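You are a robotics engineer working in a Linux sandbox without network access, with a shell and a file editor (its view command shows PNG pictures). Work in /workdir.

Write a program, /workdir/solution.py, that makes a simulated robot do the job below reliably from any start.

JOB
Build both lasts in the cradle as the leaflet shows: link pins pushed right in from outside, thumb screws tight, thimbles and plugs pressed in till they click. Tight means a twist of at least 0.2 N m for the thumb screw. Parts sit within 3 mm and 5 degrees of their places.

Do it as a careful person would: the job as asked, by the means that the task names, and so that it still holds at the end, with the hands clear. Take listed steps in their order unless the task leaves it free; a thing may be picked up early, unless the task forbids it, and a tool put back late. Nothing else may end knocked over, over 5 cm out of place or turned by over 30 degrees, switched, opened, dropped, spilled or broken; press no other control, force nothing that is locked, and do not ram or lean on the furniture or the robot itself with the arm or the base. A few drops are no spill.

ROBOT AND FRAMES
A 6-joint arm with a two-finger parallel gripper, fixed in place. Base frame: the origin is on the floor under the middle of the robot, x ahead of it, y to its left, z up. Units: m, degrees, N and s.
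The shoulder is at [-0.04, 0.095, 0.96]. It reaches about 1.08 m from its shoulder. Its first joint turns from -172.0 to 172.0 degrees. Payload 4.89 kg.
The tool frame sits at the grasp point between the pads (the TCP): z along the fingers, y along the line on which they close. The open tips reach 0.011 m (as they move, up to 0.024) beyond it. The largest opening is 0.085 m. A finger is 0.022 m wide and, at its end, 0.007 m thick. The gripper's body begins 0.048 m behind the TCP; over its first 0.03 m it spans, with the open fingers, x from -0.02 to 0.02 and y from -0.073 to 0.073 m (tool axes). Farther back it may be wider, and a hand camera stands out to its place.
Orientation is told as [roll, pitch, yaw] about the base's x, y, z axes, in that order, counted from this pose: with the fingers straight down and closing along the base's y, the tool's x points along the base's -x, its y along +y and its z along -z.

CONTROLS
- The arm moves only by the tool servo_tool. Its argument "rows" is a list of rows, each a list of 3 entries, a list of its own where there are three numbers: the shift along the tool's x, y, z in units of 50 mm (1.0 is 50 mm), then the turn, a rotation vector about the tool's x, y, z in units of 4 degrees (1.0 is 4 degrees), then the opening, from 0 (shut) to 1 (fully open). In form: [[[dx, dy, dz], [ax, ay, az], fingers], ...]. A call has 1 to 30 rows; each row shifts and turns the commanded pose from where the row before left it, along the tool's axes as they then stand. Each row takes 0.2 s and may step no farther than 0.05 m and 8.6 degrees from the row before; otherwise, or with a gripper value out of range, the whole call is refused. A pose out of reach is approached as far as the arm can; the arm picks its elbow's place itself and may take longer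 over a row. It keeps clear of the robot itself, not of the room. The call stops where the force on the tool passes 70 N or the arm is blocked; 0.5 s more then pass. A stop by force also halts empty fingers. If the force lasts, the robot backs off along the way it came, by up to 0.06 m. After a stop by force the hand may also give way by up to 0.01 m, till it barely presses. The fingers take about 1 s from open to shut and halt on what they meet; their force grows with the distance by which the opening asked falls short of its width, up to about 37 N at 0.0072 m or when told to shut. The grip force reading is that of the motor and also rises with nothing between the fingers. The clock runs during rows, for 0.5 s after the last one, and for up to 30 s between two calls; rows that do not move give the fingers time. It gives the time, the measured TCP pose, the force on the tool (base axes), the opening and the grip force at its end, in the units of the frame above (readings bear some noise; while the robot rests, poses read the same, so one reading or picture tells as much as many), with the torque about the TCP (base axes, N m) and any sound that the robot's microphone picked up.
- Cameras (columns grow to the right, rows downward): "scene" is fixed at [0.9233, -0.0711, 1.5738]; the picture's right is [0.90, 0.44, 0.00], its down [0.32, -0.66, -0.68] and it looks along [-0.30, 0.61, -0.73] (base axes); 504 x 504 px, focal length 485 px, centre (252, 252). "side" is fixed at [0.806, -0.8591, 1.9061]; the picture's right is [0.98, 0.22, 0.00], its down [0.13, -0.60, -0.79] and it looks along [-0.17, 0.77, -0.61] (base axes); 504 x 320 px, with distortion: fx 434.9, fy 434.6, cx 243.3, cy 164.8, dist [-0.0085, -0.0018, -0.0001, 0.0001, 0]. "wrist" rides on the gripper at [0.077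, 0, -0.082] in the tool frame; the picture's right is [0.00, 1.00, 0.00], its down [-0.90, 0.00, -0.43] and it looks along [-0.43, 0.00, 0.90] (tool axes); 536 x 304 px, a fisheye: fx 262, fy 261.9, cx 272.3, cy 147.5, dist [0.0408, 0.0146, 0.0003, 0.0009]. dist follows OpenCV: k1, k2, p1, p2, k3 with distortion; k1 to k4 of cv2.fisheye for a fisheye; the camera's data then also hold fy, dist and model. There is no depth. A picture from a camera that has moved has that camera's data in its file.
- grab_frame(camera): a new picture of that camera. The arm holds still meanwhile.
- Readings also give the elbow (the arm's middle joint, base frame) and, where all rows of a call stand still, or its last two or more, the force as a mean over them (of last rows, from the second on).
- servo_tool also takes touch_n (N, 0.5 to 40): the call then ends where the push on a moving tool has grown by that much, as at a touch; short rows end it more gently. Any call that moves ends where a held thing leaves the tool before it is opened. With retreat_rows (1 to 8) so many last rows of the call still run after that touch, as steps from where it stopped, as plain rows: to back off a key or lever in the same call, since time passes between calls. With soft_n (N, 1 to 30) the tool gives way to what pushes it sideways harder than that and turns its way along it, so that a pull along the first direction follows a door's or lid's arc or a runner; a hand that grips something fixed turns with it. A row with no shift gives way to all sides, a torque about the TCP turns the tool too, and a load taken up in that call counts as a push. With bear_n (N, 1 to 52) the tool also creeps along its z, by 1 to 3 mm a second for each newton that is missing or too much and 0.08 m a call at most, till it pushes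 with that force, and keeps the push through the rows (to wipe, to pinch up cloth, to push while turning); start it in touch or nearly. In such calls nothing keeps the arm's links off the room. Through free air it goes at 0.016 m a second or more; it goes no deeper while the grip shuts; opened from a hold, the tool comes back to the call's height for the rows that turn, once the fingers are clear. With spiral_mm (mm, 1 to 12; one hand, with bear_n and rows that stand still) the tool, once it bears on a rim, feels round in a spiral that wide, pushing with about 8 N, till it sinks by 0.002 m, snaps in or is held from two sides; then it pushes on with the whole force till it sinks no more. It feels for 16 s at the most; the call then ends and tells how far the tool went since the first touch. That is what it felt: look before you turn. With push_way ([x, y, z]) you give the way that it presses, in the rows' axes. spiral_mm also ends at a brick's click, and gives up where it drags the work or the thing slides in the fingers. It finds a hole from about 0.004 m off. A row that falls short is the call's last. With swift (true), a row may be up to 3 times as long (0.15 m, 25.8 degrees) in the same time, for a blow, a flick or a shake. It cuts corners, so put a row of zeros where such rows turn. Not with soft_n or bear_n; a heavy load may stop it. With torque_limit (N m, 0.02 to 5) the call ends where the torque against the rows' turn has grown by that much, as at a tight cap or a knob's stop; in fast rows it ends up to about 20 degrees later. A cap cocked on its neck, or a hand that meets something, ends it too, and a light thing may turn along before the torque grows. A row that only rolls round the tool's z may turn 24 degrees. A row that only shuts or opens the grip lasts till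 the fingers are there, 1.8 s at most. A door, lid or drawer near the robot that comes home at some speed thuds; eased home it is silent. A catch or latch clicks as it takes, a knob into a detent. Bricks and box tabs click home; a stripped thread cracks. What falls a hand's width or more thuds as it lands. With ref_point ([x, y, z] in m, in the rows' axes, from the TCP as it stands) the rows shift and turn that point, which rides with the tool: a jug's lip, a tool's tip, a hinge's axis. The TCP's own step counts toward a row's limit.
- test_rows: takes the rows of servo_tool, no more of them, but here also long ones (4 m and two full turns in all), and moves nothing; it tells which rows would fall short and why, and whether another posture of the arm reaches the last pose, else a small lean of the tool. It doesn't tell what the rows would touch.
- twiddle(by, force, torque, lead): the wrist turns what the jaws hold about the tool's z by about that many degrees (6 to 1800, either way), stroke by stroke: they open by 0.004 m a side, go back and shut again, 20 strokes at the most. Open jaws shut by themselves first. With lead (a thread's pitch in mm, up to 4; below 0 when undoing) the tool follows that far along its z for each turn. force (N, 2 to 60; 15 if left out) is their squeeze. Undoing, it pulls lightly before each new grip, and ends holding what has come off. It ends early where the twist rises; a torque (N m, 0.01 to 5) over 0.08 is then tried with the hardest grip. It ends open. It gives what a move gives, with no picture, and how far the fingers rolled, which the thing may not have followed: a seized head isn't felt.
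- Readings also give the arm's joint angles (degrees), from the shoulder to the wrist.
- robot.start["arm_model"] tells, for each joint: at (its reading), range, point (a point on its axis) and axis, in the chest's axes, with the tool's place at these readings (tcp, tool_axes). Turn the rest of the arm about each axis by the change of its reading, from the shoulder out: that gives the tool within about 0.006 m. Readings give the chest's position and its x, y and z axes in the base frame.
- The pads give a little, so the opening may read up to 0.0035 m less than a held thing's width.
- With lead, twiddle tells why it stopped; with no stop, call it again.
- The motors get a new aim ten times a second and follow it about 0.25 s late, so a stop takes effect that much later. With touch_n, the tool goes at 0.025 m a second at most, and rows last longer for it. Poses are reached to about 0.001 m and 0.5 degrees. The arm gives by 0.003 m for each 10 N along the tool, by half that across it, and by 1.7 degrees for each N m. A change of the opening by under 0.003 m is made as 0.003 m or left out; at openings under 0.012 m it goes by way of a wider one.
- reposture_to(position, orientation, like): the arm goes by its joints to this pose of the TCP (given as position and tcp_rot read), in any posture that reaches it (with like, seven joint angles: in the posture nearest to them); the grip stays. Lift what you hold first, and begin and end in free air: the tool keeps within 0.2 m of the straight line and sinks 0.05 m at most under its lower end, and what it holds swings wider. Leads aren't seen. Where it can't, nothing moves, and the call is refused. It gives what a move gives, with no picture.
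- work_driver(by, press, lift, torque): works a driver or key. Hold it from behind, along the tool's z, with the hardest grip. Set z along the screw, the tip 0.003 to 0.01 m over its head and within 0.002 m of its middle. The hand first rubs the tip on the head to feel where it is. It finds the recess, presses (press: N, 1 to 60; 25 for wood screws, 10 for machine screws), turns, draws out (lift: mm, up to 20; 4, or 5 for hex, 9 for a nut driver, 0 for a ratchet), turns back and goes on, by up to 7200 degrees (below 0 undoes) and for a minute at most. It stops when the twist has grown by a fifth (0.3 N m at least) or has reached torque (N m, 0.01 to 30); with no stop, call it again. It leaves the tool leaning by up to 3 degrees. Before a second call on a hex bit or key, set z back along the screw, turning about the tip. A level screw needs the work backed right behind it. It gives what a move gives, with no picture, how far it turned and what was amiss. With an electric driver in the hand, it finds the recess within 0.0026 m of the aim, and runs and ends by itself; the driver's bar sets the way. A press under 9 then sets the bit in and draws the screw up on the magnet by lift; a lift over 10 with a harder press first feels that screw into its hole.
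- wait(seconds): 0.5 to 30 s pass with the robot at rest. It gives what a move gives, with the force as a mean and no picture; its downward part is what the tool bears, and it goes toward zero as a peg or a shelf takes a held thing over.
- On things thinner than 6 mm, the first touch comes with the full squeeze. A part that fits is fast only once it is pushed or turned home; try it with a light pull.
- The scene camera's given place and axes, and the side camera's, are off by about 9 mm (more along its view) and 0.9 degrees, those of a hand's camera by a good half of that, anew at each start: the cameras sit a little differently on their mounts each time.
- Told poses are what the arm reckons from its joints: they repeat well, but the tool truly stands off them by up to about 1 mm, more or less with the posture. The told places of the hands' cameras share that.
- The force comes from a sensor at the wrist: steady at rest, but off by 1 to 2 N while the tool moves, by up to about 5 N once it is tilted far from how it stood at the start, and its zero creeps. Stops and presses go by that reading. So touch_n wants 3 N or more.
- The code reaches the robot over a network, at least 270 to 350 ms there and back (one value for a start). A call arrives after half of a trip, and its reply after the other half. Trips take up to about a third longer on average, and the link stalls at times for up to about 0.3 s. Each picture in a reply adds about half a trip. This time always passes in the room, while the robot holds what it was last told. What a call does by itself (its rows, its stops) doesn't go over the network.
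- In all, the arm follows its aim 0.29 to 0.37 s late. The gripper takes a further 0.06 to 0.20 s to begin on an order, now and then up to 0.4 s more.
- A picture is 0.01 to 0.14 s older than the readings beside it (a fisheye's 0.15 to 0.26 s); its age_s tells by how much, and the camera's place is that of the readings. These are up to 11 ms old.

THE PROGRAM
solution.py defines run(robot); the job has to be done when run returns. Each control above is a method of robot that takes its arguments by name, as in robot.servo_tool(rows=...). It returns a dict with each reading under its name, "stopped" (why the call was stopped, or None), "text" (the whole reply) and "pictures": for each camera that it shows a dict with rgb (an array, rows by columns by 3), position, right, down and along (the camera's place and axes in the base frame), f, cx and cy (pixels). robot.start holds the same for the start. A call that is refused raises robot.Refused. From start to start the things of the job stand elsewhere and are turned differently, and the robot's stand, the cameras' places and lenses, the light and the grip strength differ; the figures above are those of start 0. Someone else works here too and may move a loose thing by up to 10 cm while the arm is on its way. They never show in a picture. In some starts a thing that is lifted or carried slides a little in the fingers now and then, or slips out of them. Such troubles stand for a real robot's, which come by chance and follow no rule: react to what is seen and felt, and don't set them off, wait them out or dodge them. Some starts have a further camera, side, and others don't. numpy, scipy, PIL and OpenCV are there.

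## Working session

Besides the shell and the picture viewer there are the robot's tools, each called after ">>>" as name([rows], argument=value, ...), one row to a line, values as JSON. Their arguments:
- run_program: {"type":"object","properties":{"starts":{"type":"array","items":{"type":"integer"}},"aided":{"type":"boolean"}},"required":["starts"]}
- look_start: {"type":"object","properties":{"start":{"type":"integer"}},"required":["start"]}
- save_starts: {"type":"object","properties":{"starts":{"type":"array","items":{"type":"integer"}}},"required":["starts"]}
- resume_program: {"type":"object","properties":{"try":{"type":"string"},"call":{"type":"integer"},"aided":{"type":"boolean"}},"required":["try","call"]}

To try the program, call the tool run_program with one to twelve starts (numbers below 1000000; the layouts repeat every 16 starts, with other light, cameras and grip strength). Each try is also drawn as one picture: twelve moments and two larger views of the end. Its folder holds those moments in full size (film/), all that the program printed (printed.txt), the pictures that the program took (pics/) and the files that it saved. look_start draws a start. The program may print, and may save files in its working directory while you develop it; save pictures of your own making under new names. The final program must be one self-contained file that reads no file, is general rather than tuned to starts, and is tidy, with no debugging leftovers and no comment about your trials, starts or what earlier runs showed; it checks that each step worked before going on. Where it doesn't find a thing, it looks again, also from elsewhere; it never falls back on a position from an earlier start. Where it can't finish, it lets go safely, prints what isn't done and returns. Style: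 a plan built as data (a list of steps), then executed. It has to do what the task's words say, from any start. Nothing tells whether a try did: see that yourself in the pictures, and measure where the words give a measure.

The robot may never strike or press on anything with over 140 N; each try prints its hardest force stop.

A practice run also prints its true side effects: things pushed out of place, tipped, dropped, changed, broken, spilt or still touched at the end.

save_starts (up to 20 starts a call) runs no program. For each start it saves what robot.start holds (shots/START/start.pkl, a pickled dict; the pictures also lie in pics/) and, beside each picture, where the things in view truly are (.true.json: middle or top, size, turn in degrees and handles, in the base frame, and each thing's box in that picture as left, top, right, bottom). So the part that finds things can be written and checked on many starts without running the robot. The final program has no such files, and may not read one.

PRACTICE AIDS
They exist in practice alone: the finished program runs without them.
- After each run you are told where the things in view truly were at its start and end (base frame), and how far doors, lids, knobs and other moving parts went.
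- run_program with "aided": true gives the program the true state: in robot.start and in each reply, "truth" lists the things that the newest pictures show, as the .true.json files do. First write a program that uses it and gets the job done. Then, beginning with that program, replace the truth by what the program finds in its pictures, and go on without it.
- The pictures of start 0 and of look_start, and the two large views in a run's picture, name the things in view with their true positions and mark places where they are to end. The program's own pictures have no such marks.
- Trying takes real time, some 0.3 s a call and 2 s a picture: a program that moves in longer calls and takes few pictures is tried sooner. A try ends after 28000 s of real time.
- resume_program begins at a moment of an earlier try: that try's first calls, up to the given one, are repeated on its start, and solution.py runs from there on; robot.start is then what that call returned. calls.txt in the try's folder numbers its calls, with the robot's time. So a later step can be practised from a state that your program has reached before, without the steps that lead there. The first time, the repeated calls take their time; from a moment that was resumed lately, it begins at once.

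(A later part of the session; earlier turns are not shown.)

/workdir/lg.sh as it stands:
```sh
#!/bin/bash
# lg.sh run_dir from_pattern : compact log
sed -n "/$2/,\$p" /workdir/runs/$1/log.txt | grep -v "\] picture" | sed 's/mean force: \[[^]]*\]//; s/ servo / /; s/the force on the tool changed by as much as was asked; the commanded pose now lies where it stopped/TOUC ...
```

View /workdir/runs/017_start0/film.png

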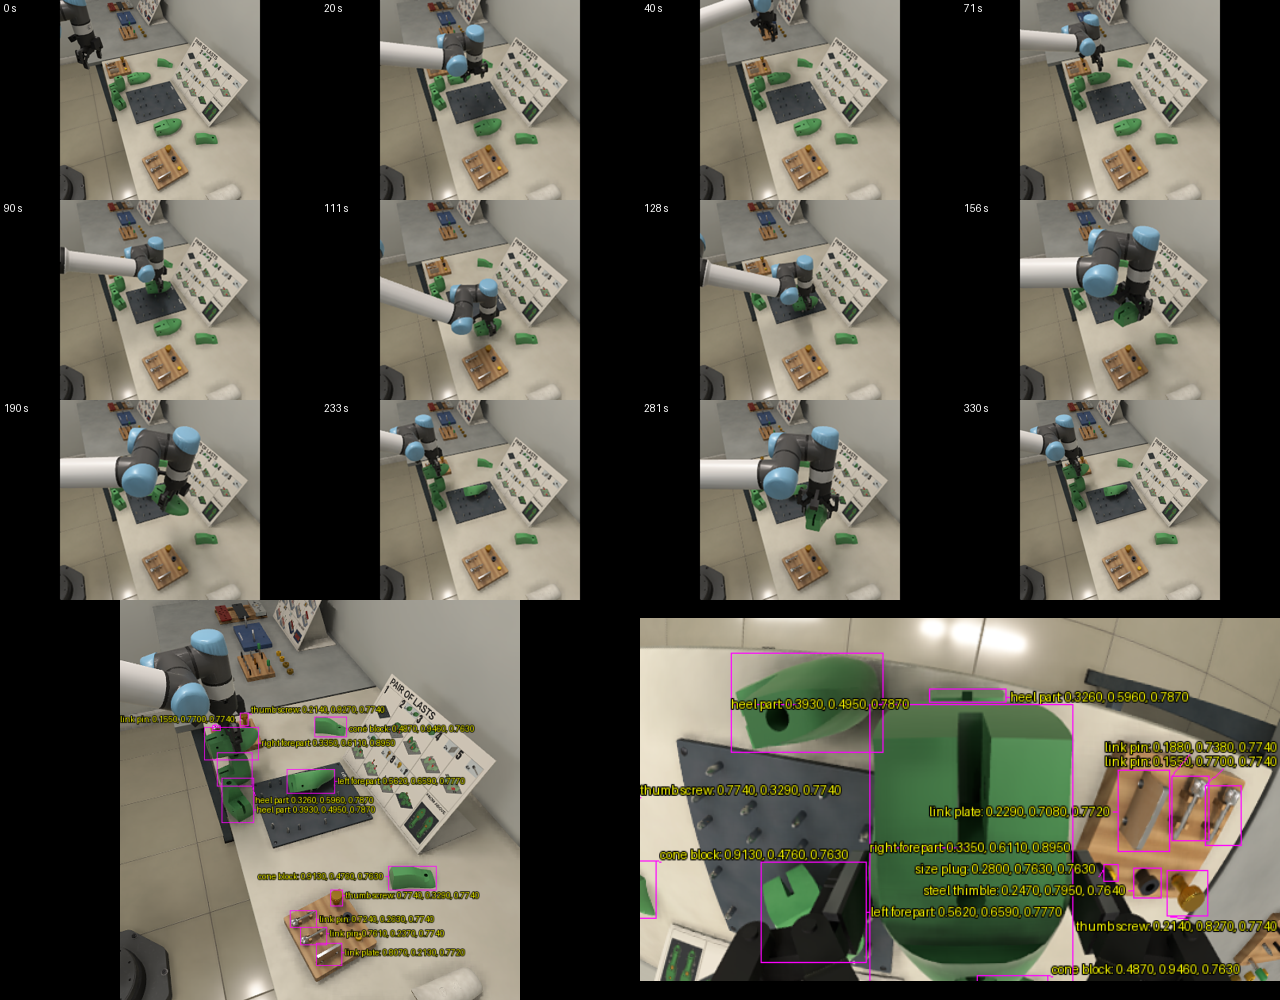

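```bash
cd /workdir && ./lg.sh 017_start6 "STEP 2" 200 | grep -v "^ \[.*o=85.3 g=0.[01] $" | sed -n '20,200p'
```

```text
 [41] 107s 1 p=[596.1,477.6,757.0] r=[0.2,0.2,44.6] F=[1.2,-0.2,2.0] o=81.9 g=25.5 
 HELD right forepart [42] truth-belief in tool [-0. -1. -0.4] tilt 0
 fit take right forepart v=[-0.7 -0.7 0. 0. 0. -0.1] s=0.92 n=158 e=0.35 at [ 10. -208.7 -0.6] err [-0.7 0.3 -0.4] -0.6
 fit take right forepart v=[-0. -0. 0.3 -0.2 -0.1 0.1] s=0.89 n=153 e=0.24 at [ 10. -208.9 -0.5] err [-0.7 0.2 -0.1] -0.6
 [43] 110s 6 p=[596.5,477.6,781.0] r=[0.1,0.2,44.6] F=[0.1,-0.2,-3.2] o=81.9 g=25.6 
 [44] 114s 16 p=[464.1,557.2,794.5] r=[0.1,0.1,45.1] F=[0.2,0.3,-2.8] o=81.9 g=25.6 
 HELD right forepart [45] truth-belief in tool [-0.3 0.6 0.1] tilt 0
 fit watch_load right forepart v=[-0.1 0.2 -0.1 0.3 0.1 -0. ] s=0.90 n=155 e=0.24 at [-27.4 -59.5 -0. ] err [-0.4 -0.5 0.3] -0.1
 [46] 116s 3 p=[464.0,556.2,788.4] r=[0.1,0.1,45.1] F=[0.1,-0.1,-2.7] o=81.9 g=26.1 
 lined [ 0. -0.4 -0.6 -0.1 -0.1 -0.1]
 [47] 121s 20 {'touch_n': 5} p=[463.9,557.1,764.9] r=[0.2,0.1,45.1] F=[0.4,0.2,-1.7] o=81.9 g=25.5 row 19: TOUCH2
 letgo right forepart [ 0.6 0.4 -0.2 0. -0.1 -0.1]
 [48] 122s 1 p=[463.9,557.2,765.0] r=[0.2,0.1,45.1] F=[0.4,-0.2,0.5] o=85.3 g=0.2 
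 [49] 125s 10 p=[440.0,531.9,866.9] r=[-0.2,14.9,45.0] F=[0.3,0.0,1.3] o=60.5 g=0.1 
 fit measure right forepart v=[ 0.6 0.2 0. 0. 0. -0.1] s=0.93 n=251 e=0.44 at [-27.4 -59.7 -0.1] err [-0.4 -0.7 0.6] -0.1
== STEP 4 [50] build_in ('heel part',1,'forepart')
 [51] 131s 20 p=[145.4,570.3,891.7] r=[0.2,0.0,135.1] F=[0.9,0.2,0.5] o=72.5 g=0.1 
 fit inspect heel part v=[1.6 2.1 0. 0. 0. 0.7] s=0.01 n=2 e=0.54 at [-178.9 232.8 90.7] err [ 90.8 -12.3 0.6] 2.6
TROUBLE the heel part is not where it was
 [53] 136s 17 p=[168.5,744.9,1021.0] r=[0.0,10.1,70.0] F=[0.3,-0.5,0.4] o=72.5 g=0.1 
 [55] 140s 13 p=[144.9,769.4,1020.5] r=[-0.1,10.2,20.2] F=[0.4,0.1,0.1] o=72.5 g=0.0 
 [57] 145s 16 p=[323.4,499.9,1021.1] r=[-0.1,10.2,44.7] F=[-0.1,0.3,0.6] o=72.5 g=0.1 
 [59] 149s 16 p=[592.8,320.7,1021.0] r=[-0.1,9.9,70.0] F=[0.0,-0.4,0.4] o=72.5 g=0.0 
 [61] 154s 13 p=[569.2,345.0,1021.2] r=[0.0,10.2,20.0] F=[0.6,-0.2,0.4] o=72.5 g=0.1 
 [63] 162s 21 p=[189.3,743.6,1020.5] r=[-0.2,10.0,99.8] F=[0.6,-0.4,0.2] o=72.5 g=0.1 
 [65] 168s 22 p=[142.5,790.0,1020.8] r=[0.0,10.0,-10.0] F=[0.9,0.2,0.0] o=72.5 g=0.1 
 [67] 173s 16 p=[322.8,500.0,1020.8] r=[0.2,10.0,45.0] F=[0.4,0.4,0.4] o=72.5 g=0.0 
 [69] 177s 16 p=[613.6,318.1,1021.3] r=[0.0,10.1,99.9] F=[-0.2,-0.2,0.2] o=72.5 g=0.1 
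 [71] 183s 22 p=[566.8,365.7,1020.9] r=[0.0,9.9,-10.0] F=[1.3,0.1,0.3] o=72.5 g=0.0 
== STEP 4 [72] build_in ('heel part',1,'forepart')
 [73] 193s 26 p=[198.8,499.2,892.1] r=[0.0,0.0,133.1] F=[0.2,0.1,0.4] o=72.5 g=0.2 
 fit inspect heel part v=[-0.3 -0.1 0. 0. 0. -0.3] s=0.97 n=216 e=0.18 at [-187.2 142.1 87.9] err [ 0.2 -0.7 0.6] -0.2
 [75] 199s 24 {'touch_n': 6} p=[199.1,498.8,792.0] r=[0.0,0.0,132.6] F=[0.2,0.3,0.6] o=72.5 g=0.0 
 [76] 202s 1 p=[199.1,498.8,792.2] r=[0.0,0.0,132.6] F=[0.2,0.1,0.5] o=53.6 g=25.7 
 HELD heel part [77] truth-belief in tool [ 0.2 -0.7 0.6] tilt 0
 fit take heel part v=[0.3 0.4 0. 0. 0. 1.9] s=0.91 n=108 e=0.35 at [-189.2 142.4 89.8] err [0.5 1.1 0.6] 1.7
 fit take heel part v=[-0.9 0.2 -0.7 -0.2 -1.8 0.6] s=0.91 n=127 e=0.35 at [-189.8 142.9 90.4] err [-0.4 1.4 -0.1] 2.3
 [78] 204s 6 p=[198.8,498.5,816.7] r=[0.0,0.0,132.6] F=[0.4,-0.1,-2.8] o=53.6 g=25.4 
 [79] 210s 23 p=[291.9,551.5,852.4] r=[0.2,0.0,42.9] F=[0.6,0.1,-1.9] o=53.6 g=25.7 
 HELD heel part [80] truth-belief in tool [ 0.2 -0.8 -0.2] tilt 0
 fit watch_load heel part v=[-0.5 0.1 0.8 -0.1 -0.8 0.7] s=0.91 n=136 e=0.44 at [-30.2 60.8 1.4] err [-1.1 1.2 0. ] 3.3
 [81] 213s 8 {'touch_n': 5} p=[291.7,551.8,824.4] r=[0.2,0.0,42.9] F=[0.4,-0.1,-2.4] o=53.6 g=25.5 
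 [82] 215s 3 p=[293.8,554.0,824.1] r=[0.2,0.0,42.9] F=[-0.2,-0.4,-2.8] o=53.6 g=26.1 
 lined [ 0.4 -0.1 -0.1 0.2 -0. 0.1]
 [83] 219s 20 {'touch_n': 5} p=[293.0,554.5,800.2] r=[0.2,0.0,42.9] F=[0.0,0.8,-2.3] o=53.6 g=25.4 row 19: TOUCH2
 letgo heel part [ 0.2 0.9 0. 0.2 -0. 0.1]
 [84] 221s 1 p=[293.0,554.5,800.2] r=[0.2,0.0,42.9] F=[0.4,0.0,0.3] o=72.0 g=0.0 
 [85] 224s 12 p=[356.2,616.2,866.9] r=[0.1,14.9,44.9] F=[0.6,0.1,1.2] o=60.1 g=0.0 
 fit measure left forepart v=[ 0.8 0.3 0. 0. 0. -0.6] s=0.84 n=216 e=0.41 at [-26.9 61. -0.9] err [-0.5 0.1 0.6] 0.0
 fit measure heel part v=[ 1. -0.2 0. 0. 0. -1.9] s=0.83 n=152 e=0.41 at [-27.2 58.3 -1.9] err [ 1.1 -0. 0.6] 0.0
== STEP 5 [86] build_in ('heel part',-1,'forepart')
 [87] 229s 16 p=[469.6,320.2,890.9] r=[0.2,0.0,42.1] F=[0.3,0.1,0.0] o=71.6 g=0.1 
 fit inspect heel part v=[-0.2 -0.1 0. 0. 0. -0.1] s=0.97 n=216 e=0.23 at [ -69.7 -232.9 -3. ] err [ 0.8 -0.4 0.6] -0.0
 [89] 236s 24 {'touch_n': 6} p=[469.2,320.1,790.7] r=[0.2,0.0,42.1] F=[0.3,-0.1,0.3] o=71.6 g=0.1 
 [90] 238s 1 p=[469.3,320.1,790.9] r=[0.2,0.0,42.1] F=[0.2,0.1,0.4] o=54.0 g=25.7 
 HELD heel part [91] truth-belief in tool [ 0.1 -0.2 0.6] tilt 0
 fit take heel part v=[ 0.3 -0. 0. 0. 0. 0.4] s=0.87 n=94 e=0.41 at [ -69.4 -232.6 -2.6] err [0.4 0.2 0.6] 0.4
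 fit take heel part v=[-0.8 -0. -0.7 -0. -1.6 0. ] s=0.90 n=101 e=0.38 at [ -68.9 -232.7 -2.6] err [-0.5 0.2 -0. ] 0.4
 [92] 241s 6 p=[469.2,319.8,816.6] r=[0.2,0.0,42.1] F=[0.4,-0.2,-3.1] o=54.0 g=25.8 
 [93] 245s 15 p=[377.1,468.1,850.9] r=[0.3,0.0,44.8] F=[0.5,0.4,-2.1] o=54.0 g=25.7 
 HELD heel part [94] truth-belief in tool [ 0.9 -0. -0.4] tilt 0
 fit watch_load heel part v=[-0.4 0.1 0.2 -0.1 -0.2 -0.2] s=0.90 n=103 e=0.40 at [-29.9 -60.3 -0.1] err [-0.3 0.1 -0.8] -0.2
 [95] 248s 8 {'touch_n': 5} p=[376.8,468.2,822.8] r=[0.3,0.0,44.8] F=[0.3,0.1,-1.8] o=54.0 g=26.5 
 [96] 250s 3 p=[378.2,469.9,823.1] r=[0.3,0.0,44.8] F=[0.2,0.3,-2.5] o=54.0 g=25.7 
 lined [-0.1 0.3 0.2 0.1 -0. 0.1]
 [97] 254s 20 {'touch_n': 5} p=[378.4,470.3,799.0] r=[0.3,0.0,44.8] F=[0.4,0.1,-2.0] o=54.0 g=25.7 row 19: TOUCH2
 letgo heel part [ 0.3 0.6 0.1 0.1 -0. 0.1]
 [98] 256s 1 p=[378.4,470.3,799.1] r=[0.3,0.0,44.8] F=[0.0,0.2,0.2] o=72.0 g=0.1 
 [99] 259s 12 p=[440.0,531.4,867.2] r=[-0.1,14.9,44.7] F=[0.9,-0.4,1.2] o=60.1 g=0.0 
 fit measure right forepart v=[ 0.2 -0. 0. 0. 0. -0.1] s=0.82 n=217 e=0.48 at [-27.2 -59.7 -0.1] err [-0.2 -0.7 0.6] -0.2
 fit measure heel part v=[ 0.8 0.4 0. 0. 0. -0.2] s=0.85 n=157 e=0.45 at [-27.1 -59.8 -0.2] err [ 1.8 -0. 0.6] -0.3
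== STEP 6 [100] build_in ('link plate',1,'joint')
 [101] 264s 17 p=[87.4,713.1,903.9] r=[-0.3,0.0,49.5] F=[0.8,-0.1,0.3] o=19.9 g=0.1 
 fit inspect tray v=[ 0.1 -0.2 0. 0. 0. -0.2] s=0.95 n=126 e=0.24 at [-89.6 368.8 4.3] 
 [103] 270s 24 {'touch_n': 6} p=[87.7,713.1,803.8] r=[-0.3,0.0,49.5] F=[0.2,0.2,0.5] o=19.9 g=0.1 
 [104] 272s 1 p=[87.7,713.2,803.8] r=[-0.3,0.0,49.5] F=[-0.4,0.3,0.3] o=6.1 g=25.2 
 HELD link plate [105] truth-belief in tool [-0.6 0.5 0.1] tilt 0
 [106] 275s 6 p=[87.8,713.2,828.7] r=[-0.3,0.0,49.5] F=[0.3,-0.1,-1.6] o=6.1 g=24.6 
 [107] 280s 18 p=[333.4,594.0,861.9] r=[0.1,-0.1,46.5] F=[-0.2,0.0,-1.1] o=6.1 g=25.7 
 HELD link plate [108] truth-belief in tool [0.6 0.2 0.2] tilt 0
 [109] 282s 3 p=[333.3,594.0,856.5] r=[0.1,-0.1,46.5] F=[-0.1,0.2,-0.7] o=6.1 g=25.0 
 lined [ 0.6 -0. 0.7 0.1 -0.1 0.3]
 [110] 284s 25 {'touch_n': 5} p=[333.2,593.9,851.8] r=[0.1,-0.1,46.5] F=[0.3,0.5,0.7] o=6.1 g=24.9 row 6: TOUCH2
 [111] 286s 4 p=[333.3,594.0,854.9] r=[0.1,-0.1,46.5] F=[0.0,-0.2,-1.2] o=6.1 g=25.0 
 [112] 287s 3 p=[332.4,594.2,854.4] r=[-0.1,0.4,46.0] F=[0.6,-0.1,-1.3] o=6.1 g=25.0 
 [113] 289s 3 p=[331.4,594.5,855.1] r=[-0.1,0.4,46.0] F=[0.4,0.3,-1.3] o=6.1 g=25.1 
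 [114] 290s 3 p=[332.8,595.4,854.9] r=[-0.1,0.4,46.0] F=[0.1,0.1,-1.1] o=6.1 g=25.2 
 lined [ 0.8 0.1 0.1 -0.1 0.4 -0.2]
 [115] 292s 25 {'touch_n': 5} p=[332.9,595.4,851.8] r=[-0.1,0.4,46.0] F=[0.3,-0.3,0.7] o=6.1 g=25.7 row 5: TOUCH2
 [116] 294s 4 p=[332.9,595.3,854.7] r=[-0.1,0.4,46.0] F=[-0.1,-0.1,-1.2] o=6.1 g=24.7 
 [117] 296s 3 p=[333.2,592.7,854.4] r=[-0.3,-0.3,46.0] F=[-0.1,-0.1,-1.3] o=6.1 g=25.1 
 lined [-0.2 -0.3 -0.4 -0.3 -0.3 -0.2]
 [118] 298s 25 {'touch_n': 5} p=[333.3,592.9,851.9] r=[-0.3,-0.2,46.0] F=[0.4,0.2,0.6] o=6.1 g=25.3 row 5: TOUCH2
 [119] 300s 4 p=[333.1,592.8,854.9] r=[-0.3,-0.3,46.0] F=[0.1,-0.1,-1.0] o=6.1 g=25.2 
 [120] 301s 3 p=[333.5,593.6,854.4] r=[0.1,-0.1,46.5] F=[0.3,0.0,-0.9] o=6.1 g=25.4 
 [121] 303s 3 p=[333.7,594.8,855.3] r=[0.1,-0.1,46.5] F=[0.0,-0.3,-1.0] o=6.1 g=24.5 
 lined [ 0.5 0.2 0.4 0.1 -0.1 0.3]
 [122] 305s 25 {'touch_n': 5} p=[333.6,594.6,851.8] r=[0.1,-0.1,46.5] F=[0.2,0.0,0.3] o=6.1 g=25.0 row 6: TOUCH2
 [123] 307s 4 p=[333.5,594.6,854.6] r=[0.1,-0.1,46.5] F=[0.1,-0.2,-1.3] o=6.1 g=25.5 
 [124] 308s 3 p=[331.5,593.3,854.9] r=[0.1,-0.1,46.5] F=[-0.1,-0.1,-1.3] o=6.1 g=24.9 
 [125] 310s 3 p=[332.8,593.3,854.5] r=[0.1,-0.1,46.5] F=[-0.4,0.0,-1.3] o=6.1 g=25.6 
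 [126] 311s 3 p=[332.8,593.3,854.5] r=[0.1,-0.1,46.5] F=[-0.1,0.2,-1.6] o=6.1 g=25.0 
 lined [ 0.8 -0.2 -0.3 0.1 -0.1 0.3]
 [127] 313s 25 {'touch_n': 5} p=[332.4,592.4,851.9] r=[0.1,0.0,46.5] F=[0.3,0.3,0.5] o=6.1 g=25.1 row 5: TOUCH2
 [128] 315s 4 p=[332.4,592.2,854.7] r=[0.1,-0.1,46.5] F=[0.2,0.1,-1.3] o=6.1 g=25.7 
 [129] 317s 3 p=[332.1,595.5,854.3] r=[0.1,-0.1,46.0] F=[0.4,-0.2,-1.3] o=6.1 g=25.3 
 [130] 318s 3 p=[333.1,595.3,855.0] r=[0.1,-0.1,46.0] F=[-0.2,-0.3,-1.1] o=6.1 g=25.5 
 lined [ 0.4 -0. 0.1 0.1 -0.1 -0.2]
 [131] 320s 25 {'touch_n': 5} p=[332.9,594.4,851.7] r=[0.2,-0.1,46.0] F=[0.0,-0.2,0.9] o=6.1 g=25.1 row 6: TOUCH2
 [132] 322s 4 p=[333.0,594.5,854.6] r=[0.1,-0.1,46.0] F=[0.5,0.1,-1.3] o=6.1 g=25.1 
 [133] 324s 3 p=[333.1,592.5,855.0] r=[0.1,-0.1,46.0] F=[0.3,0.4,-1.1] o=6.1 g=25.0 
 lined [ 0.4 0.1 0.3 0.1 -0.1 -0.2]
 [134] 326s 25 {'touch_n': 5} p=[333.1,592.4,851.8] r=[0.1,0.0,46.0] F=[0.7,0.4,0.8] o=6.1 g=25.3 row 5: TOUCH2
 [135] 327s 4 p=[333.2,592.5,854.6] r=[0.1,-0.1,46.0] F=[-0.1,0.0,-1.2] o=6.1 g=25.1 
 [136] 329s 3 p=[331.9,593.8,854.6] r=[-0.3,0.0,46.3] F=[0.6,0.0,-1.3] o=6.1 g=24.7 
 [137] 331s 3 p=[330.9,594.1,854.8] r=[-0.3,0.0,46.3] F=[0.5,0.0,-1.4] o=6.1 g=25.3 
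 lined [-0.1 0.4 0. -0.3 0. 0.1]
 [138] 333s 25 {'touch_n': 5} p=[330.8,594.0,851.8] r=[-0.3,0.0,46.3] F=[0.3,0.3,0.4] o=6.1 g=25.2 row 6: TOUCH2
 [139] 334s 4 p=[330.8,593.9,854.6] r=[-0.3,0.0,46.3] F=[0.0,-0.2,-1.0] o=6.1 g=25.4 
 [140] 336s 3 p=[334.1,594.1,854.3] r=[0.1,0.3,46.4] F=[0.1,-0.4,-0.8] o=6.1 g=25.2 
 lined [-0.1 0.4 -0.5 0.1 0.3 0.2]
 [141] 338s 25 {'touch_n': 5} p=[334.2,594.1,852.0] r=[0.1,0.2,46.4] F=[-0.2,-0.1,0.5] o=6.1 g=25.0 row 5: TOUCH2
 [142] 340s 4 p=[334.4,594.1,854.8] r=[0.1,0.3,46.4] F=[0.3,0.1,-1.6] o=6.1 g=25.4 
 [143] 341s 3 p=[331.5,595.1,854.8] r=[-0.3,0.0,46.3] F=[0.2,-0.2,-1.0] o=6.1 g=25.0 
 lined [ 0.1 -0.4 -0.2 -0.3 0. 0.1]
 [144] 343s 25 {'touch_n': 5} p=[331.7,594.8,851.6] r=[-0.3,0.0,46.3] F=[0.4,0.1,0.5] o=6.1 g=25.0 row 6: TOUCH2
 [145] 345s 3 p=[331.3,595.0,854.6] r=[-0.3,0.0,46.3] F=[0.1,-0.2,-1.6] o=6.1 g=25.1 
 [146] 346s 3 p=[333.7,592.2,854.6] r=[0.2,0.0,46.0] F=[-0.1,0.1,-1.0] o=6.1 g=24.9 
 [147] 348s 3 p=[334.6,592.1,854.8] r=[0.2,0.0,46.0] F=[-0.1,0.2,-1.0] o=6.1 g=25.4 
 lined [ 0. -0.2 0.2 0.2 0. -0.2]
 [148] 350s 25 {'touch_n': 5} p=[334.4,592.2,851.8] r=[0.2,0.0,46.0] F=[-0.1,0.1,1.0] o=6.1 g=25.0 row 6: TOUCH2
 [149] 352s 4 p=[334.5,592.1,854.6] r=[0.2,0.0,46.0] F=[0.3,-0.3,-1.2] o=6.1 g=25.0 
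 [150] 354s 3 p=[334.6,595.3,854.7] r=[0.2,-0.1,46.5] F=[0.1,-0.1,-0.9] o=6.1 g=25.3 
 lined [ 0.5 0. -0.1 0.2 -0.1 0.3]
 [151] 355s 25 {'touch_n': 5} p=[334.8,595.3,851.8] r=[0.2,0.0,46.5] F=[0.1,-0.1,0.7] o=6.1 g=24.8 row 5: TOUCH2
 [152] 357s 3 p=[334.6,595.4,854.5] r=[0.2,-0.1,46.5] F=[0.1,0.0,-1.3] o=6.1 g=24.8 
 [153] 359s 3 p=[331.5,591.9,855.3] r=[-0.3,-0.3,46.0] F=[0.2,0.4,-1.2] o=6.1 g=25.5 
 lined [ 0. -0.6 0.5 -0.3 -0.3 -0.2]
 [154] 361s 25 {'touch_n': 5} p=[331.8,592.1,851.8] r=[-0.3,-0.3,46.0] F=[0.3,0.3,0.7] o=6.1 g=25.4 row 6: TOUCH2
 [155] 362s 4 p=[331.4,591.9,854.6] r=[-0.3,-0.3,46.0] F=[-0.1,-0.2,-1.0] o=6.1 g=25.0 
TROUBLE the link plate does not go in
Traceback (most recent call last):
 File "solution.py",line 1340,in run
 carry_out(b,[traced(i,s) for i,s in enumerate(plan)][start:STOP])
 ~~~~~~~~~^^^^^^^^^^^^^^^^^^^^^^^^^^^^^^^^^^^^^^^^^^^^^^^^^^^^^^^^^^^
 File "solution.py",line 1234,in carry_out
 action(builder,*details)
 ~~~~~~^^^^^^^^^^^^^^^^^^^
 File "solution.py",line 1336,in action
 log(f"== STEP {i} [{spy.n}] {step[0].__name__} {d}"); snap(b,i); spy.save(); return step[0](b,*d)
 ~~~~~~~^^^^^^^
 File "solution.py",line 1159,in build_in
 self.put_in(seat)
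 ~~~~~~~~~~~^^^^^^
 File "solution.py",line 1062,in put_in
 raise Trouble(f"the {self.held.kind} does not go in")
<run_path>.Trouble: the link plate does not go in
```

```bash
cd /workdir && ./lg.sh 017_start11 "STEP 2" 200 | grep -v "^ \[.*o=85.3 g=0.[01] $" | grep -v "^ *File\|^ *~\|^ *\^" | head -50; echo ------; grep -c "" runs/017_start12/log.txt; grep "STEP\|HELD\|TROUBLE\|letgo\|fit \|heard\|lined" runs/017_start12/log.txt | sed 's/  */ /g' | cut -c1-170
```

```text
== STEP 2 [24] build_in ('left forepart',1)
 [25] 69s 20 p=[460.3,774.1,856.0] r=[-0.1,-0.1,48.9] F=[0.0,0.2,0.1] o=85.1 g=0.1 
 fit inspect left forepart v=[0.6 1.4 0. 0. 0. 0.1] s=0.97 n=258 e=0.24 at [-22.1 195.5 3.9] err [-2.1 -1. 0.3] 0.1
 [27] 76s 24 {'touch_n': 6} p=[459.1,776.1,755.8] r=[-0.1,-0.1,48.9] F=[0.0,0.2,0.4] o=85.1 g=0.1 
 [28] 78s 1 p=[459.1,776.1,756.2] r=[0.0,-0.1,48.9] F=[-0.9,0.0,0.6] o=81.6 g=40.7 
 HELD left forepart [29] truth-belief in tool [-2.1 1. -0.7] tilt 0
 fit take left forepart v=[ 0.4 1. 0. 0. 0. -0.1] s=0.84 n=230 e=0.57 at [-21.8 196.6 3.8] err [-1.8 -0. -0.7] 0.0
 fit take left forepart v=[-0. -0. 0.4 -0.2 0. 0. ] s=0.88 n=242 e=0.39 at [-21.8 196.5 3.9] err [-1.8 -0. -0.3] 0.1
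 [30] 80s 6 p=[459.4,776.1,780.6] r=[0.0,-0.1,48.9] F=[0.2,-0.2,-3.1] o=81.6 g=39.8 
 [31] 84s 16 p=[554.9,672.1,793.9] r=[0.0,-0.1,45.0] F=[0.1,0.1,-3.2] o=81.6 g=40.1 
 HELD left forepart [32] truth-belief in tool [-1.2 -0.1 -0. ] tilt 0
 fit watch_load left forepart v=[-0. 0.2 -0. -0.1 0.2 0.1] s=0.90 n=250 e=0.34 at [-28.2 59.7 0.1] err [-1.3 0.3 0.4] 0.3
 [33] 87s 3 p=[554.9,672.2,787.5] r=[0.0,-0.1,45.0] F=[0.0,0.1,-2.8] o=81.6 g=40.5 
 lined [-0. -0.2 -0.7 -0. 0. -0.1]
 [34] 90s 20 {'touch_n': 5} p=[554.8,672.8,773.1] r=[0.0,-0.1,45.0] F=[-0.3,0.8,-3.1] o=81.6 g=39.9 row 12: TOUCH2
 [35] 91s 3 p=[555.0,672.0,777.2] r=[0.0,-0.1,45.0] F=[-0.1,0.6,-3.1] o=81.6 g=40.4 
 [36] 93s 3 p=[555.0,672.2,776.1] r=[0.0,-0.1,45.0] F=[0.2,0.5,-2.6] o=81.6 g=40.6 
 [37] 94s 3 p=[553.7,673.0,775.9] r=[0.0,-0.1,45.0] F=[-0.3,-0.1,-2.8] o=81.6 g=40.6 
 lined [-0.3 0.3 -0.2 -0. 0. -0.1]
 [38] 98s 12 {'touch_n': 5} p=[553.8,672.7,763.9] r=[0.0,-0.1,45.0] F=[0.4,-0.2,-1.8] o=81.6 g=40.8 / row 12: TOUCH2
 letgo left forepart [-0.4 1.1 -0.3 -0. 0. -0.1]
 [39] 99s 1 p=[553.9,672.7,764.0] r=[0.0,-0.1,45.1] F=[-0.2,0.3,0.4] o=85.1 g=0.1 
 [40] 102s 10 p=[531.3,650.0,866.3] r=[-0.1,15.0,45.1] F=[-0.7,0.2,-3.0] o=80.8 g=41.9 
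 fit measure left forepart v=[ 0.7 -1.3 0. 0. 0. 0.8] s=0.03 n=9 e=0.38 at [-27.3 57.7 0.8] err [ 30.7 -2.9 -89.7] 0.9
== STEP 3 [41] build_in ('right forepart',-1)
 [42] 107s 15 p=[744.5,483.3,856.4] r=[0.0,0.1,48.0] F=[0.0,0.4,0.0] o=85.1 g=0.1 / heard: thud
 fit inspect right forepart v=[0. 0. 0. 0. 0. 0.] s=0.00 n=0 e=9.00 at [ -29.1 -211.9 2.9] err [30.5 82.7 0.3] 8.0
TROUBLE the right forepart is not where it was
 [44] 112s 20 p=[336.0,756.0,1016.2] r=[0.2,4.9,70.1] F=[0.3,0.1,0.5] o=85.1 g=0.0 
 [46] 116s 15 p=[298.2,794.2,1016.2] r=[0.0,5.0,20.1] F=[0.1,0.4,0.7] o=85.1 g=0.1 
 [48] 121s 16 p=[499.3,533.3,1020.5] r=[-0.2,9.9,45.1] F=[-0.7,0.5,-0.1] o=85.1 g=0.1 
 [50] 126s 16 p=[768.7,354.4,1020.7] r=[0.0,10.1,69.9] F=[-0.3,0.6,0.0] o=85.1 g=0.2 
 [52] 130s 13 p=[744.8,378.3,1021.0] r=[-0.1,9.8,20.1] F=[-0.2,0.0,0.1] o=85.1 g=0.0 
== STEP 3 [53] build_in ('right forepart',-1)
 [54] 138s 9 p=[782.2,402.1,856.2] r=[0.0,0.2,40.0] F=[-0.2,0.0,0.7] o=85.1 g=0.1 
 fit inspect right forepart v=[0.6 0.6 0. 0. 0. 0.1] s=0.95 n=252 e=0.31 at [ -58.1 -285.9 -5.1] err [-2.7 -0.4 0.3] 0.1
TROUBLE the right forepart can't be gripped where it lies
 [56] 144s 21 p=[335.9,756.5,1015.4] r=[0.0,5.0,70.0] F=[-0.4,0.0,0.4] o=85.1 g=0.0 
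 [58] 148s 15 p=[297.7,794.1,1015.8] r=[-0.2,4.9,20.0] F=[0.4,0.6,0.2] o=85.1 g=0.1 
 [60] 153s 16 p=[499.7,532.5,1020.5] r=[-0.1,10.0,45.1] F=[-0.1,0.3,0.4] o=85.1 g=0.1 
 [62] 157s 16 p=[768.7,353.6,1021.1] r=[0.0,10.1,69.8] F=[-0.7,0.5,0.8] o=85.1 g=0.0 
 [64] 161s 13 p=[744.7,378.7,1021.1] r=[-0.1,10.2,20.1] F=[0.1,0.0,0.7] o=85.1 g=0.1 
== STEP 3 [65] build_in ('right forepart',-1)
 [66] 168s 9 p=[781.8,403.1,857.0] r=[0.0,-0.2,40.0] F=[-0.5,0.7,0.9] o=85.1 g=0.1 
 fit inspect right forepart v=[1.1 0.9 0. 0. 0. 0.1] s=0.94 n=262 e=0.31 at [ -57.8 -285.7 -5.1] err [-2.5 -0.2 0.3] 0.1
TROUBLE the right forepart can't be gripped where it lies
Traceback (most recent call last):
------
354
== STEP 0 [0] find_cradle ()
== STEP 1 [14] survey ()
== STEP 2 [24] build_in ('left forepart', 1)
 fit inspect left forepart v=[-0.2 0.6 0. 0. 0. 0.1] s=0.86 n=240 e=0.39 at [-193.2 144.1 -86.4] err [-0.9 -0. 0.5] -0.4
 HELD left forepart [29] truth-belief in tool [-1. 1.4 -0.5] tilt 0
 fit take left forepart v=[ 0.2 1.4 0. 0. 0. -0. ] s=0.82 n=240 e=0.58 at [-191.7 144. -86.4] err [-0.8 -0. -0.5] -0.4
 fit take left forepart v=[-0. 0. 0.5 0.2 -0.2 -0.1] s=0.89 n=260 e=0.36 at [-191.6 143.9 -86.5] err [-0.9 -0. 0.1] -0.4
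 HELD left forepart [32] truth-belief in tool [-1. -0.2 0.1] tilt 0
 fit watch_load left forepart v=[-0.2 0.1 -0.4 -0.1 0.3 0. ] s=0.92 n=269 e=0.32 at [-28.3 60.1 -0.3] err [-1.3 0.4 0.2] -0.3
 lined [ 0.7 0.7 -0.4 0.1 -0.2 -0.3]
 letgo left forepart [ 0.6 0.8 0.1 -0. -0.2 -0.2]
 fit measure left forepart v=[-0. 0.4 0. 0. 0. -0.1] s=0.95 n=239 e=0.31 at [-28. 60.6 -0.1] err [-1. -0.2 0.5] -0.1
== STEP 3 [39] build_in ('right forepart', -1)
 fit inspect right forepart v=[0.8 0.2 0. 0. 0. 0.1] s=1.00 n=277 e=0.23 at [ -0. -215.4 8. ] err [0.1 0.3 0.5] 0.1
 HELD right forepart [44] truth-belief in tool [-0.5 -1.1 -0.5] tilt 0
 fit take right forepart v=[-0. -1. 0. 0. 0. -0.2] s=0.93 n=224 e=0.34 at [ 0.1 -216.1 7.9] err [-0.5 0.1 -0.5] -0.1
 fit take right forepart v=[ 0. -0.1 0.1 0.3 0. -0.2] s=0.93 n=227 e=0.31 at [ 0. -215.8 7.7] err [-0.5 0. -0.3] -0.3
 HELD right forepart [47] truth-belief in tool [-0.4 -0.6 0.2] tilt 0
 fit watch_load right forepart v=[-0.1 -0.1 -0. -0.1 0.1 -0.1] s=0.95 n=227 e=0.33 at [-28.3 -60.1 -0.3] err [-0.4 0.3 0.3] -0.2
 lined [-0.1 -0.3 -0.6 0.2 0.1 -0. ]
 letgo right forepart [ 0.7 -0.2 0.1 0.1 0.1 -0. ]
 fit measure right forepart v=[ 0.3 -0.4 0. 0. 0. -0.2] s=0.97 n=244 e=0.35 at [-27.7 -60.2 -0.2] err [-0.7 -0.1 0.5] -0.1
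== STEP 4 [52] build_in ('heel part', 1, 'forepart')
 fit inspect heel part v=[ 0.2 -0.4 0. 0. 0. -0.1] s=0.96 n=203 e=0.22 at [ 30.4 168.6 -2.7] err [-0.1 -0.4 0.6] 0.3
 HELD heel part [57] truth-belief in tool [-0.1 0.4 0.6] tilt 0
 fit take heel part v=[ 0.4 0.2 0. 0. 0. -0.1] s=0.92 n=148 e=0.42 at [ 30.7 168.8 -2.8] err [ 0.2 -0.2 0.6] 0.2
 fit take heel part v=[-1. -0.1 0.1 -0.1 -1.7 -0.3] s=0.88 n=151 e=0.40 at [ 31.2 168.4 -3.1] err [-0.7 -0.3 0.7] -0.0
 HELD heel part [60] truth-belief in tool [ 0.7 -0.2 0.1] tilt 0
 fit watch_load heel part v=[-0.6 0.2 0. -0.1 -0.5 0.3] s=0.85 n=148 e=0.43 at [-31.4 60.6 0.1] err [-0.9 0.3 0.2] 0.2
 lined [ 0. 0.1 -0.3 -0.1 -0.2 0.1]
 letgo heel part [ 1.1 -0. 0.3 -0.1 -0.2 0.1]
 fit measure left forepart v=[ 0.5 0.1 0. 0. 0. -0. ] s=0.82 n=203 e=0.40 at [-27.5 60.6 -0.2] err [-0.5 -0.2 0.5] -0.1
 fit measure heel part v=[1. 0.1 0. 0. 0. 0.3] s=0.81 n=148 e=0.53 at [-27.5 60.3 0.3] err [ 0.7 -0.2 0.6] 0.3
== STEP 5 [66] build_in ('heel part', -1, 'forepart')
 fit inspect heel part v=[0.3 0.2 0. 0. 0. 0. ] s=0.96 n=201 e=0.17 at [-118.8 -181.5 -3.7] err [0. 0.1 0.6] 0.4
 HELD heel part [71] truth-belief in tool [ 0. -0.1 0.6] tilt 0
 fit take heel part v=[ 0.1 0.2 0. 0. 0. -0.2] s=0.92 n=146 e=0.40 at [-118.7 -181.5 -3.8] err [0.2 0.3 0.6] 0.2
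 fit take heel part v=[-0. -0. 0.1 -0. -0.1 -0.1] s=0.92 n=144 e=0.40 at [-118.7 -181.6 -3.9] err [0.1 0.3 0.7] 0.1
 HELD heel part [74] truth-belief in tool [ 0.5 -0.9 -0.3] tilt 0
 fit watch_load heel part v=[-0.5 0.1 0.5 -0.1 -0.2 0.1] s=0.90 n=139 e=0.42 at [-31.4 -59.7 0.1] err [-0. 0.9 0.3] 0.1
 lined [-0.1 0.1 -0.2 0. -0.2 0.1]
 letgo heel part [ 0.6 0.1 0.3 0. -0.2 0.1]
 fit measure right forepart v=[ 0.1 -0.1 0. 0. 0. 0. ] s=0.86 n=219 e=0.37 at [-27.7 -60.3 -0.2] err [-0.6 -0.2 0.5] -0.1
 fit measure heel part v=[ 0.7 -0.1 0. 0. 0. 0.2] s=0.82 n=152 e=0.47 at [-27.5 -59.9 0.2] err [ 0.7 -0.2 0.6] 0.2
== STEP 6 [80] build_in ('link plate', 1, 'joint')
 fit inspect tray v=[ 1. -0.5 0. 0. 0. -0.1] s=0.94 n=119 e=0.23 at [-69.7 388.4 2.7] 
 HELD link plate [85] truth-belief in tool [-0.2 -0.5 0.1] tilt 0
 HELD link plate [88] truth-belief in tool [-0.1 -0.4 0.1] tilt 0
 lined [-0.3 -0.3 -0.8 0.1 0.1 0. ]
 letgo link plate [-0.2 0.1 -0. 0.1 0.1 0. ]
== STEP 7 [92] build_in ('link plate', -1, 'joint')
 fit inspect tray v=[ 0.7 -0.1 0. 0. 0. -0.1] s=0.94 n=119 e=0.16 at [ -99. -410.6 10. ] 
 HELD link plate [97] truth-belief in tool [0.1 0. 0.1] tilt 0
 HELD link plate [100] truth-belief in tool [-0.3 0.2 -0. ] tilt 0
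 lined [-0.1 0.2 -0.2 0.2 0.2 -0.1]
 letgo link plate [ 0.7 -0.1 0.5 0.1 0.1 -0.1]
== STEP 8 [103] build_in ('link pin', 1, 'forepart')
 fit inspect tray v=[-0.4 0.6 0. 0. 0. 0.3] s=0.92 n=93 e=0.24 at [-70.2 389. 3. ] 
 HELD link pin [108] truth-belief in tool [ 0. -0.6 -0.1] tilt 90
 HELD link pin [111] truth-belief in tool [-0. -0. -0.1] tilt 90
 lined [-0.1 0.4 -0.1 0.2 -0.1 0.2]
 letgo link pin [-0.1 0.1 0.4 0.2 0. 0.2]
== STEP 9 [115] build_in ('link pin', 1, 'heel part')
 fit inspect tray v=[ 0.1 -0.4 0. 0. 0. -0.1] s=0.96 n=104 e=0.20 at [-70.1 388.6 2.8] 
 HELD link pin [120] truth-belief in tool [ 0.4 -0.1 -0.1] tilt 90
 HELD link pin [123] truth-belief in tool [ 0.2 0.1 -0.4] tilt 90
 lined [-0.1 -0. 0.1 0.2 0.3 0.2]
 letgo link pin [ 0.2 -0.4 0.6 0.2 0.4 0.2]
== STEP 10 [128] square_up (1,)
 fit measure left forepart v=[ 0.2 -0.9 0. 0. 0. 0.7] s=0.84 n=195 e=0.43 at [-27.4 58.9 0.5] err [-0.4 0.4 0.5] 0.5
 fit measure heel part v=[-0.2 -0.8 0. 0. 0. -1. ] s=0.84 n=133 e=0.55 at [-27.6 58.8 -0.6] err [0.5 0.4 0.6] -0.6
 fit measure left forepart v=[-0.1 -0.1 0. 0. 0. -0.2] s=0.84 n=196 e=0.39 at [-27.5 59. 0.3] err [-0.5 0.3 0.5] 0.4
 fit measure heel part v=[ 0. -0.1 0. 0. 0. -0. ] s=0.83 n=131 e=0.49 at [-27.6 58.6 -0.7] err [0.6 0.3 0.6] -0.7
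== STEP 11 [136] build_in ('link pin', -1, 'forepart')
 fit inspect tray v=[-0.3 0. 0. 0. 0. 0. ] s=0.96 n=103 e=0.20 at [ -99.4 -410.6 10. ] 
 HELD link pin [141] truth-belief in tool [ 0.2 -0.8 -0.1] tilt 90
 HELD link pin [144] truth-belief in tool [ 0.6 0.1 -0.3] tilt 90
 lined [ 0.2 -0.3 -0.4 -0.1 -0.1 -0.1]
 letgo link pin [-0.3 -0.2 0.6 -0.1 0.3 -0.2]
== STEP 12 [148] build_in ('link pin', -1, 'heel part')
 fit inspect tray v=[0.1 0.4 0. 0. 0. 0.2] s=0.92 n=93 e=0.25 at [ -99.4 -410.2 10.2] 
 HELD link pin [153] truth-belief in tool [-0.2 -0.4 -0.1] tilt 90
 HELD link pin [156] truth-belief in tool [ 0.9 -0.1 -0. ] tilt 90
 lined [-0. -0.6 0. -0.1 -0.2 -0.3]
 letgo link pin [-0.4 -0.4 0.4 -0.1 -0.1 -0.2]
== STEP 13 [160] square_up (-1,)
 fit measure right forepart v=[ 0.8 1.2 0. 0. 0. -0.3] s=0.86 n=205 e=0.40 at [-26.8 -58.7 -0.4] err [-0.5 0.4 0.5] -0.4
 fit measure heel part v=[0.3 0.5 0. 0. 0. 0.9] s=0.81 n=123 e=0.57 at [-27.2 -58.7 1.1] err [1. 0.3 0.6] 0.1
 fit measure right forepart v=[ 0.5 -0.1 0. 0. 0. 0.6] s=0.86 n=194 e=0.42 at [-26.4 -59.6 0.1] err [-0.7 0.9 0.5] 0.2
 fit measure heel part v=[ 0.1 -0.2 0. 0. 0. -0.2] s=0.79 n=122 e=0.59 at [-27.1 -59. 0.9] err [1.1 0.1 0.6] -0.1
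== STEP 14 [168] build_in ('cone block', 1, 'joint')
 fit inspect cone block v=[0.6 0. 0. 0. 0. 0. ] s=0.97 n=115 e=0.29 at [ 41.9 363.2 -3.7] err [-0.4 1.1 -0.4] -0.7
 HELD cone block [173] truth-belief in tool [-1.1 -0.4 -0.4] tilt 0
 fit take cone block v=[-0.2 -0.3 0. 0. 0. -0.5] s=0.88 n=139 e=0.44 at [ 41.8 363.4 -4.2] err [-1.2 0.1 -0.4] -0.2
 fit take cone block v=[ 0. 0.1 -0.1 -0.2 -0.2 0.1] s=0.85 n=135 e=0.42 at [ 41.8 363.2 -4.1] err [-1.2 0.2 -0.6] -0.0
 HELD cone block [176] truth-belief in tool [-0.2 -0.4 -0.1] tilt 0
 fit watch_load cone block v=[-0.3 0.2 1. -0.1 0.7 -0. ] s=0.81 n=132 e=0.42 at [-64.9 59. 0.3] err [-0.6 0.7 0.8] -0.7
 lined [ 0.1 0.5 0.1 -0.3 0.2 -0. ]
 lined [ 0.1 0.1 0.2 -0.1 -0.2 -0. ]
 lined [-0.1 -0.2 -0.2 0.3 -0.1 -0. ]
 lined [-0.6 0.1 0.1 -0.3 0.2 -0. ]
 lined [ 0.4 -0.2 -0.4 -0.1 -0.2 0.5]
 lined [-0.2 -0. -0.4 0.1 0. -0. ]
 lined [ 0. -0.4 -0.3 0.2 -0.1 -0.1]
 lined [-0.1 -0.6 0.3 0. -0.1 0.1]
 lined [-0.5 0.1 0.4 -0.4 -0.2 -0. ]
 lined [ 0.3 -0.3 -0.3 -0. 0.1 -0.1]
 lined [-0.3 0.4 0.3 0.3 0.1 -0.1]
 lined [ 0.4 0.5 -0.3 -0.2 0.3 -0.2]
 lined [ 0.6 -0.1 0.4 -0.1 -0.3 0.1]
TROUBLE the cone block does not go in
 log(f"== STEP {i} [{spy.n}] {step[0].__name__} {d}"); snap(b, i); spy.save(); return step[0](b, *d)
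```

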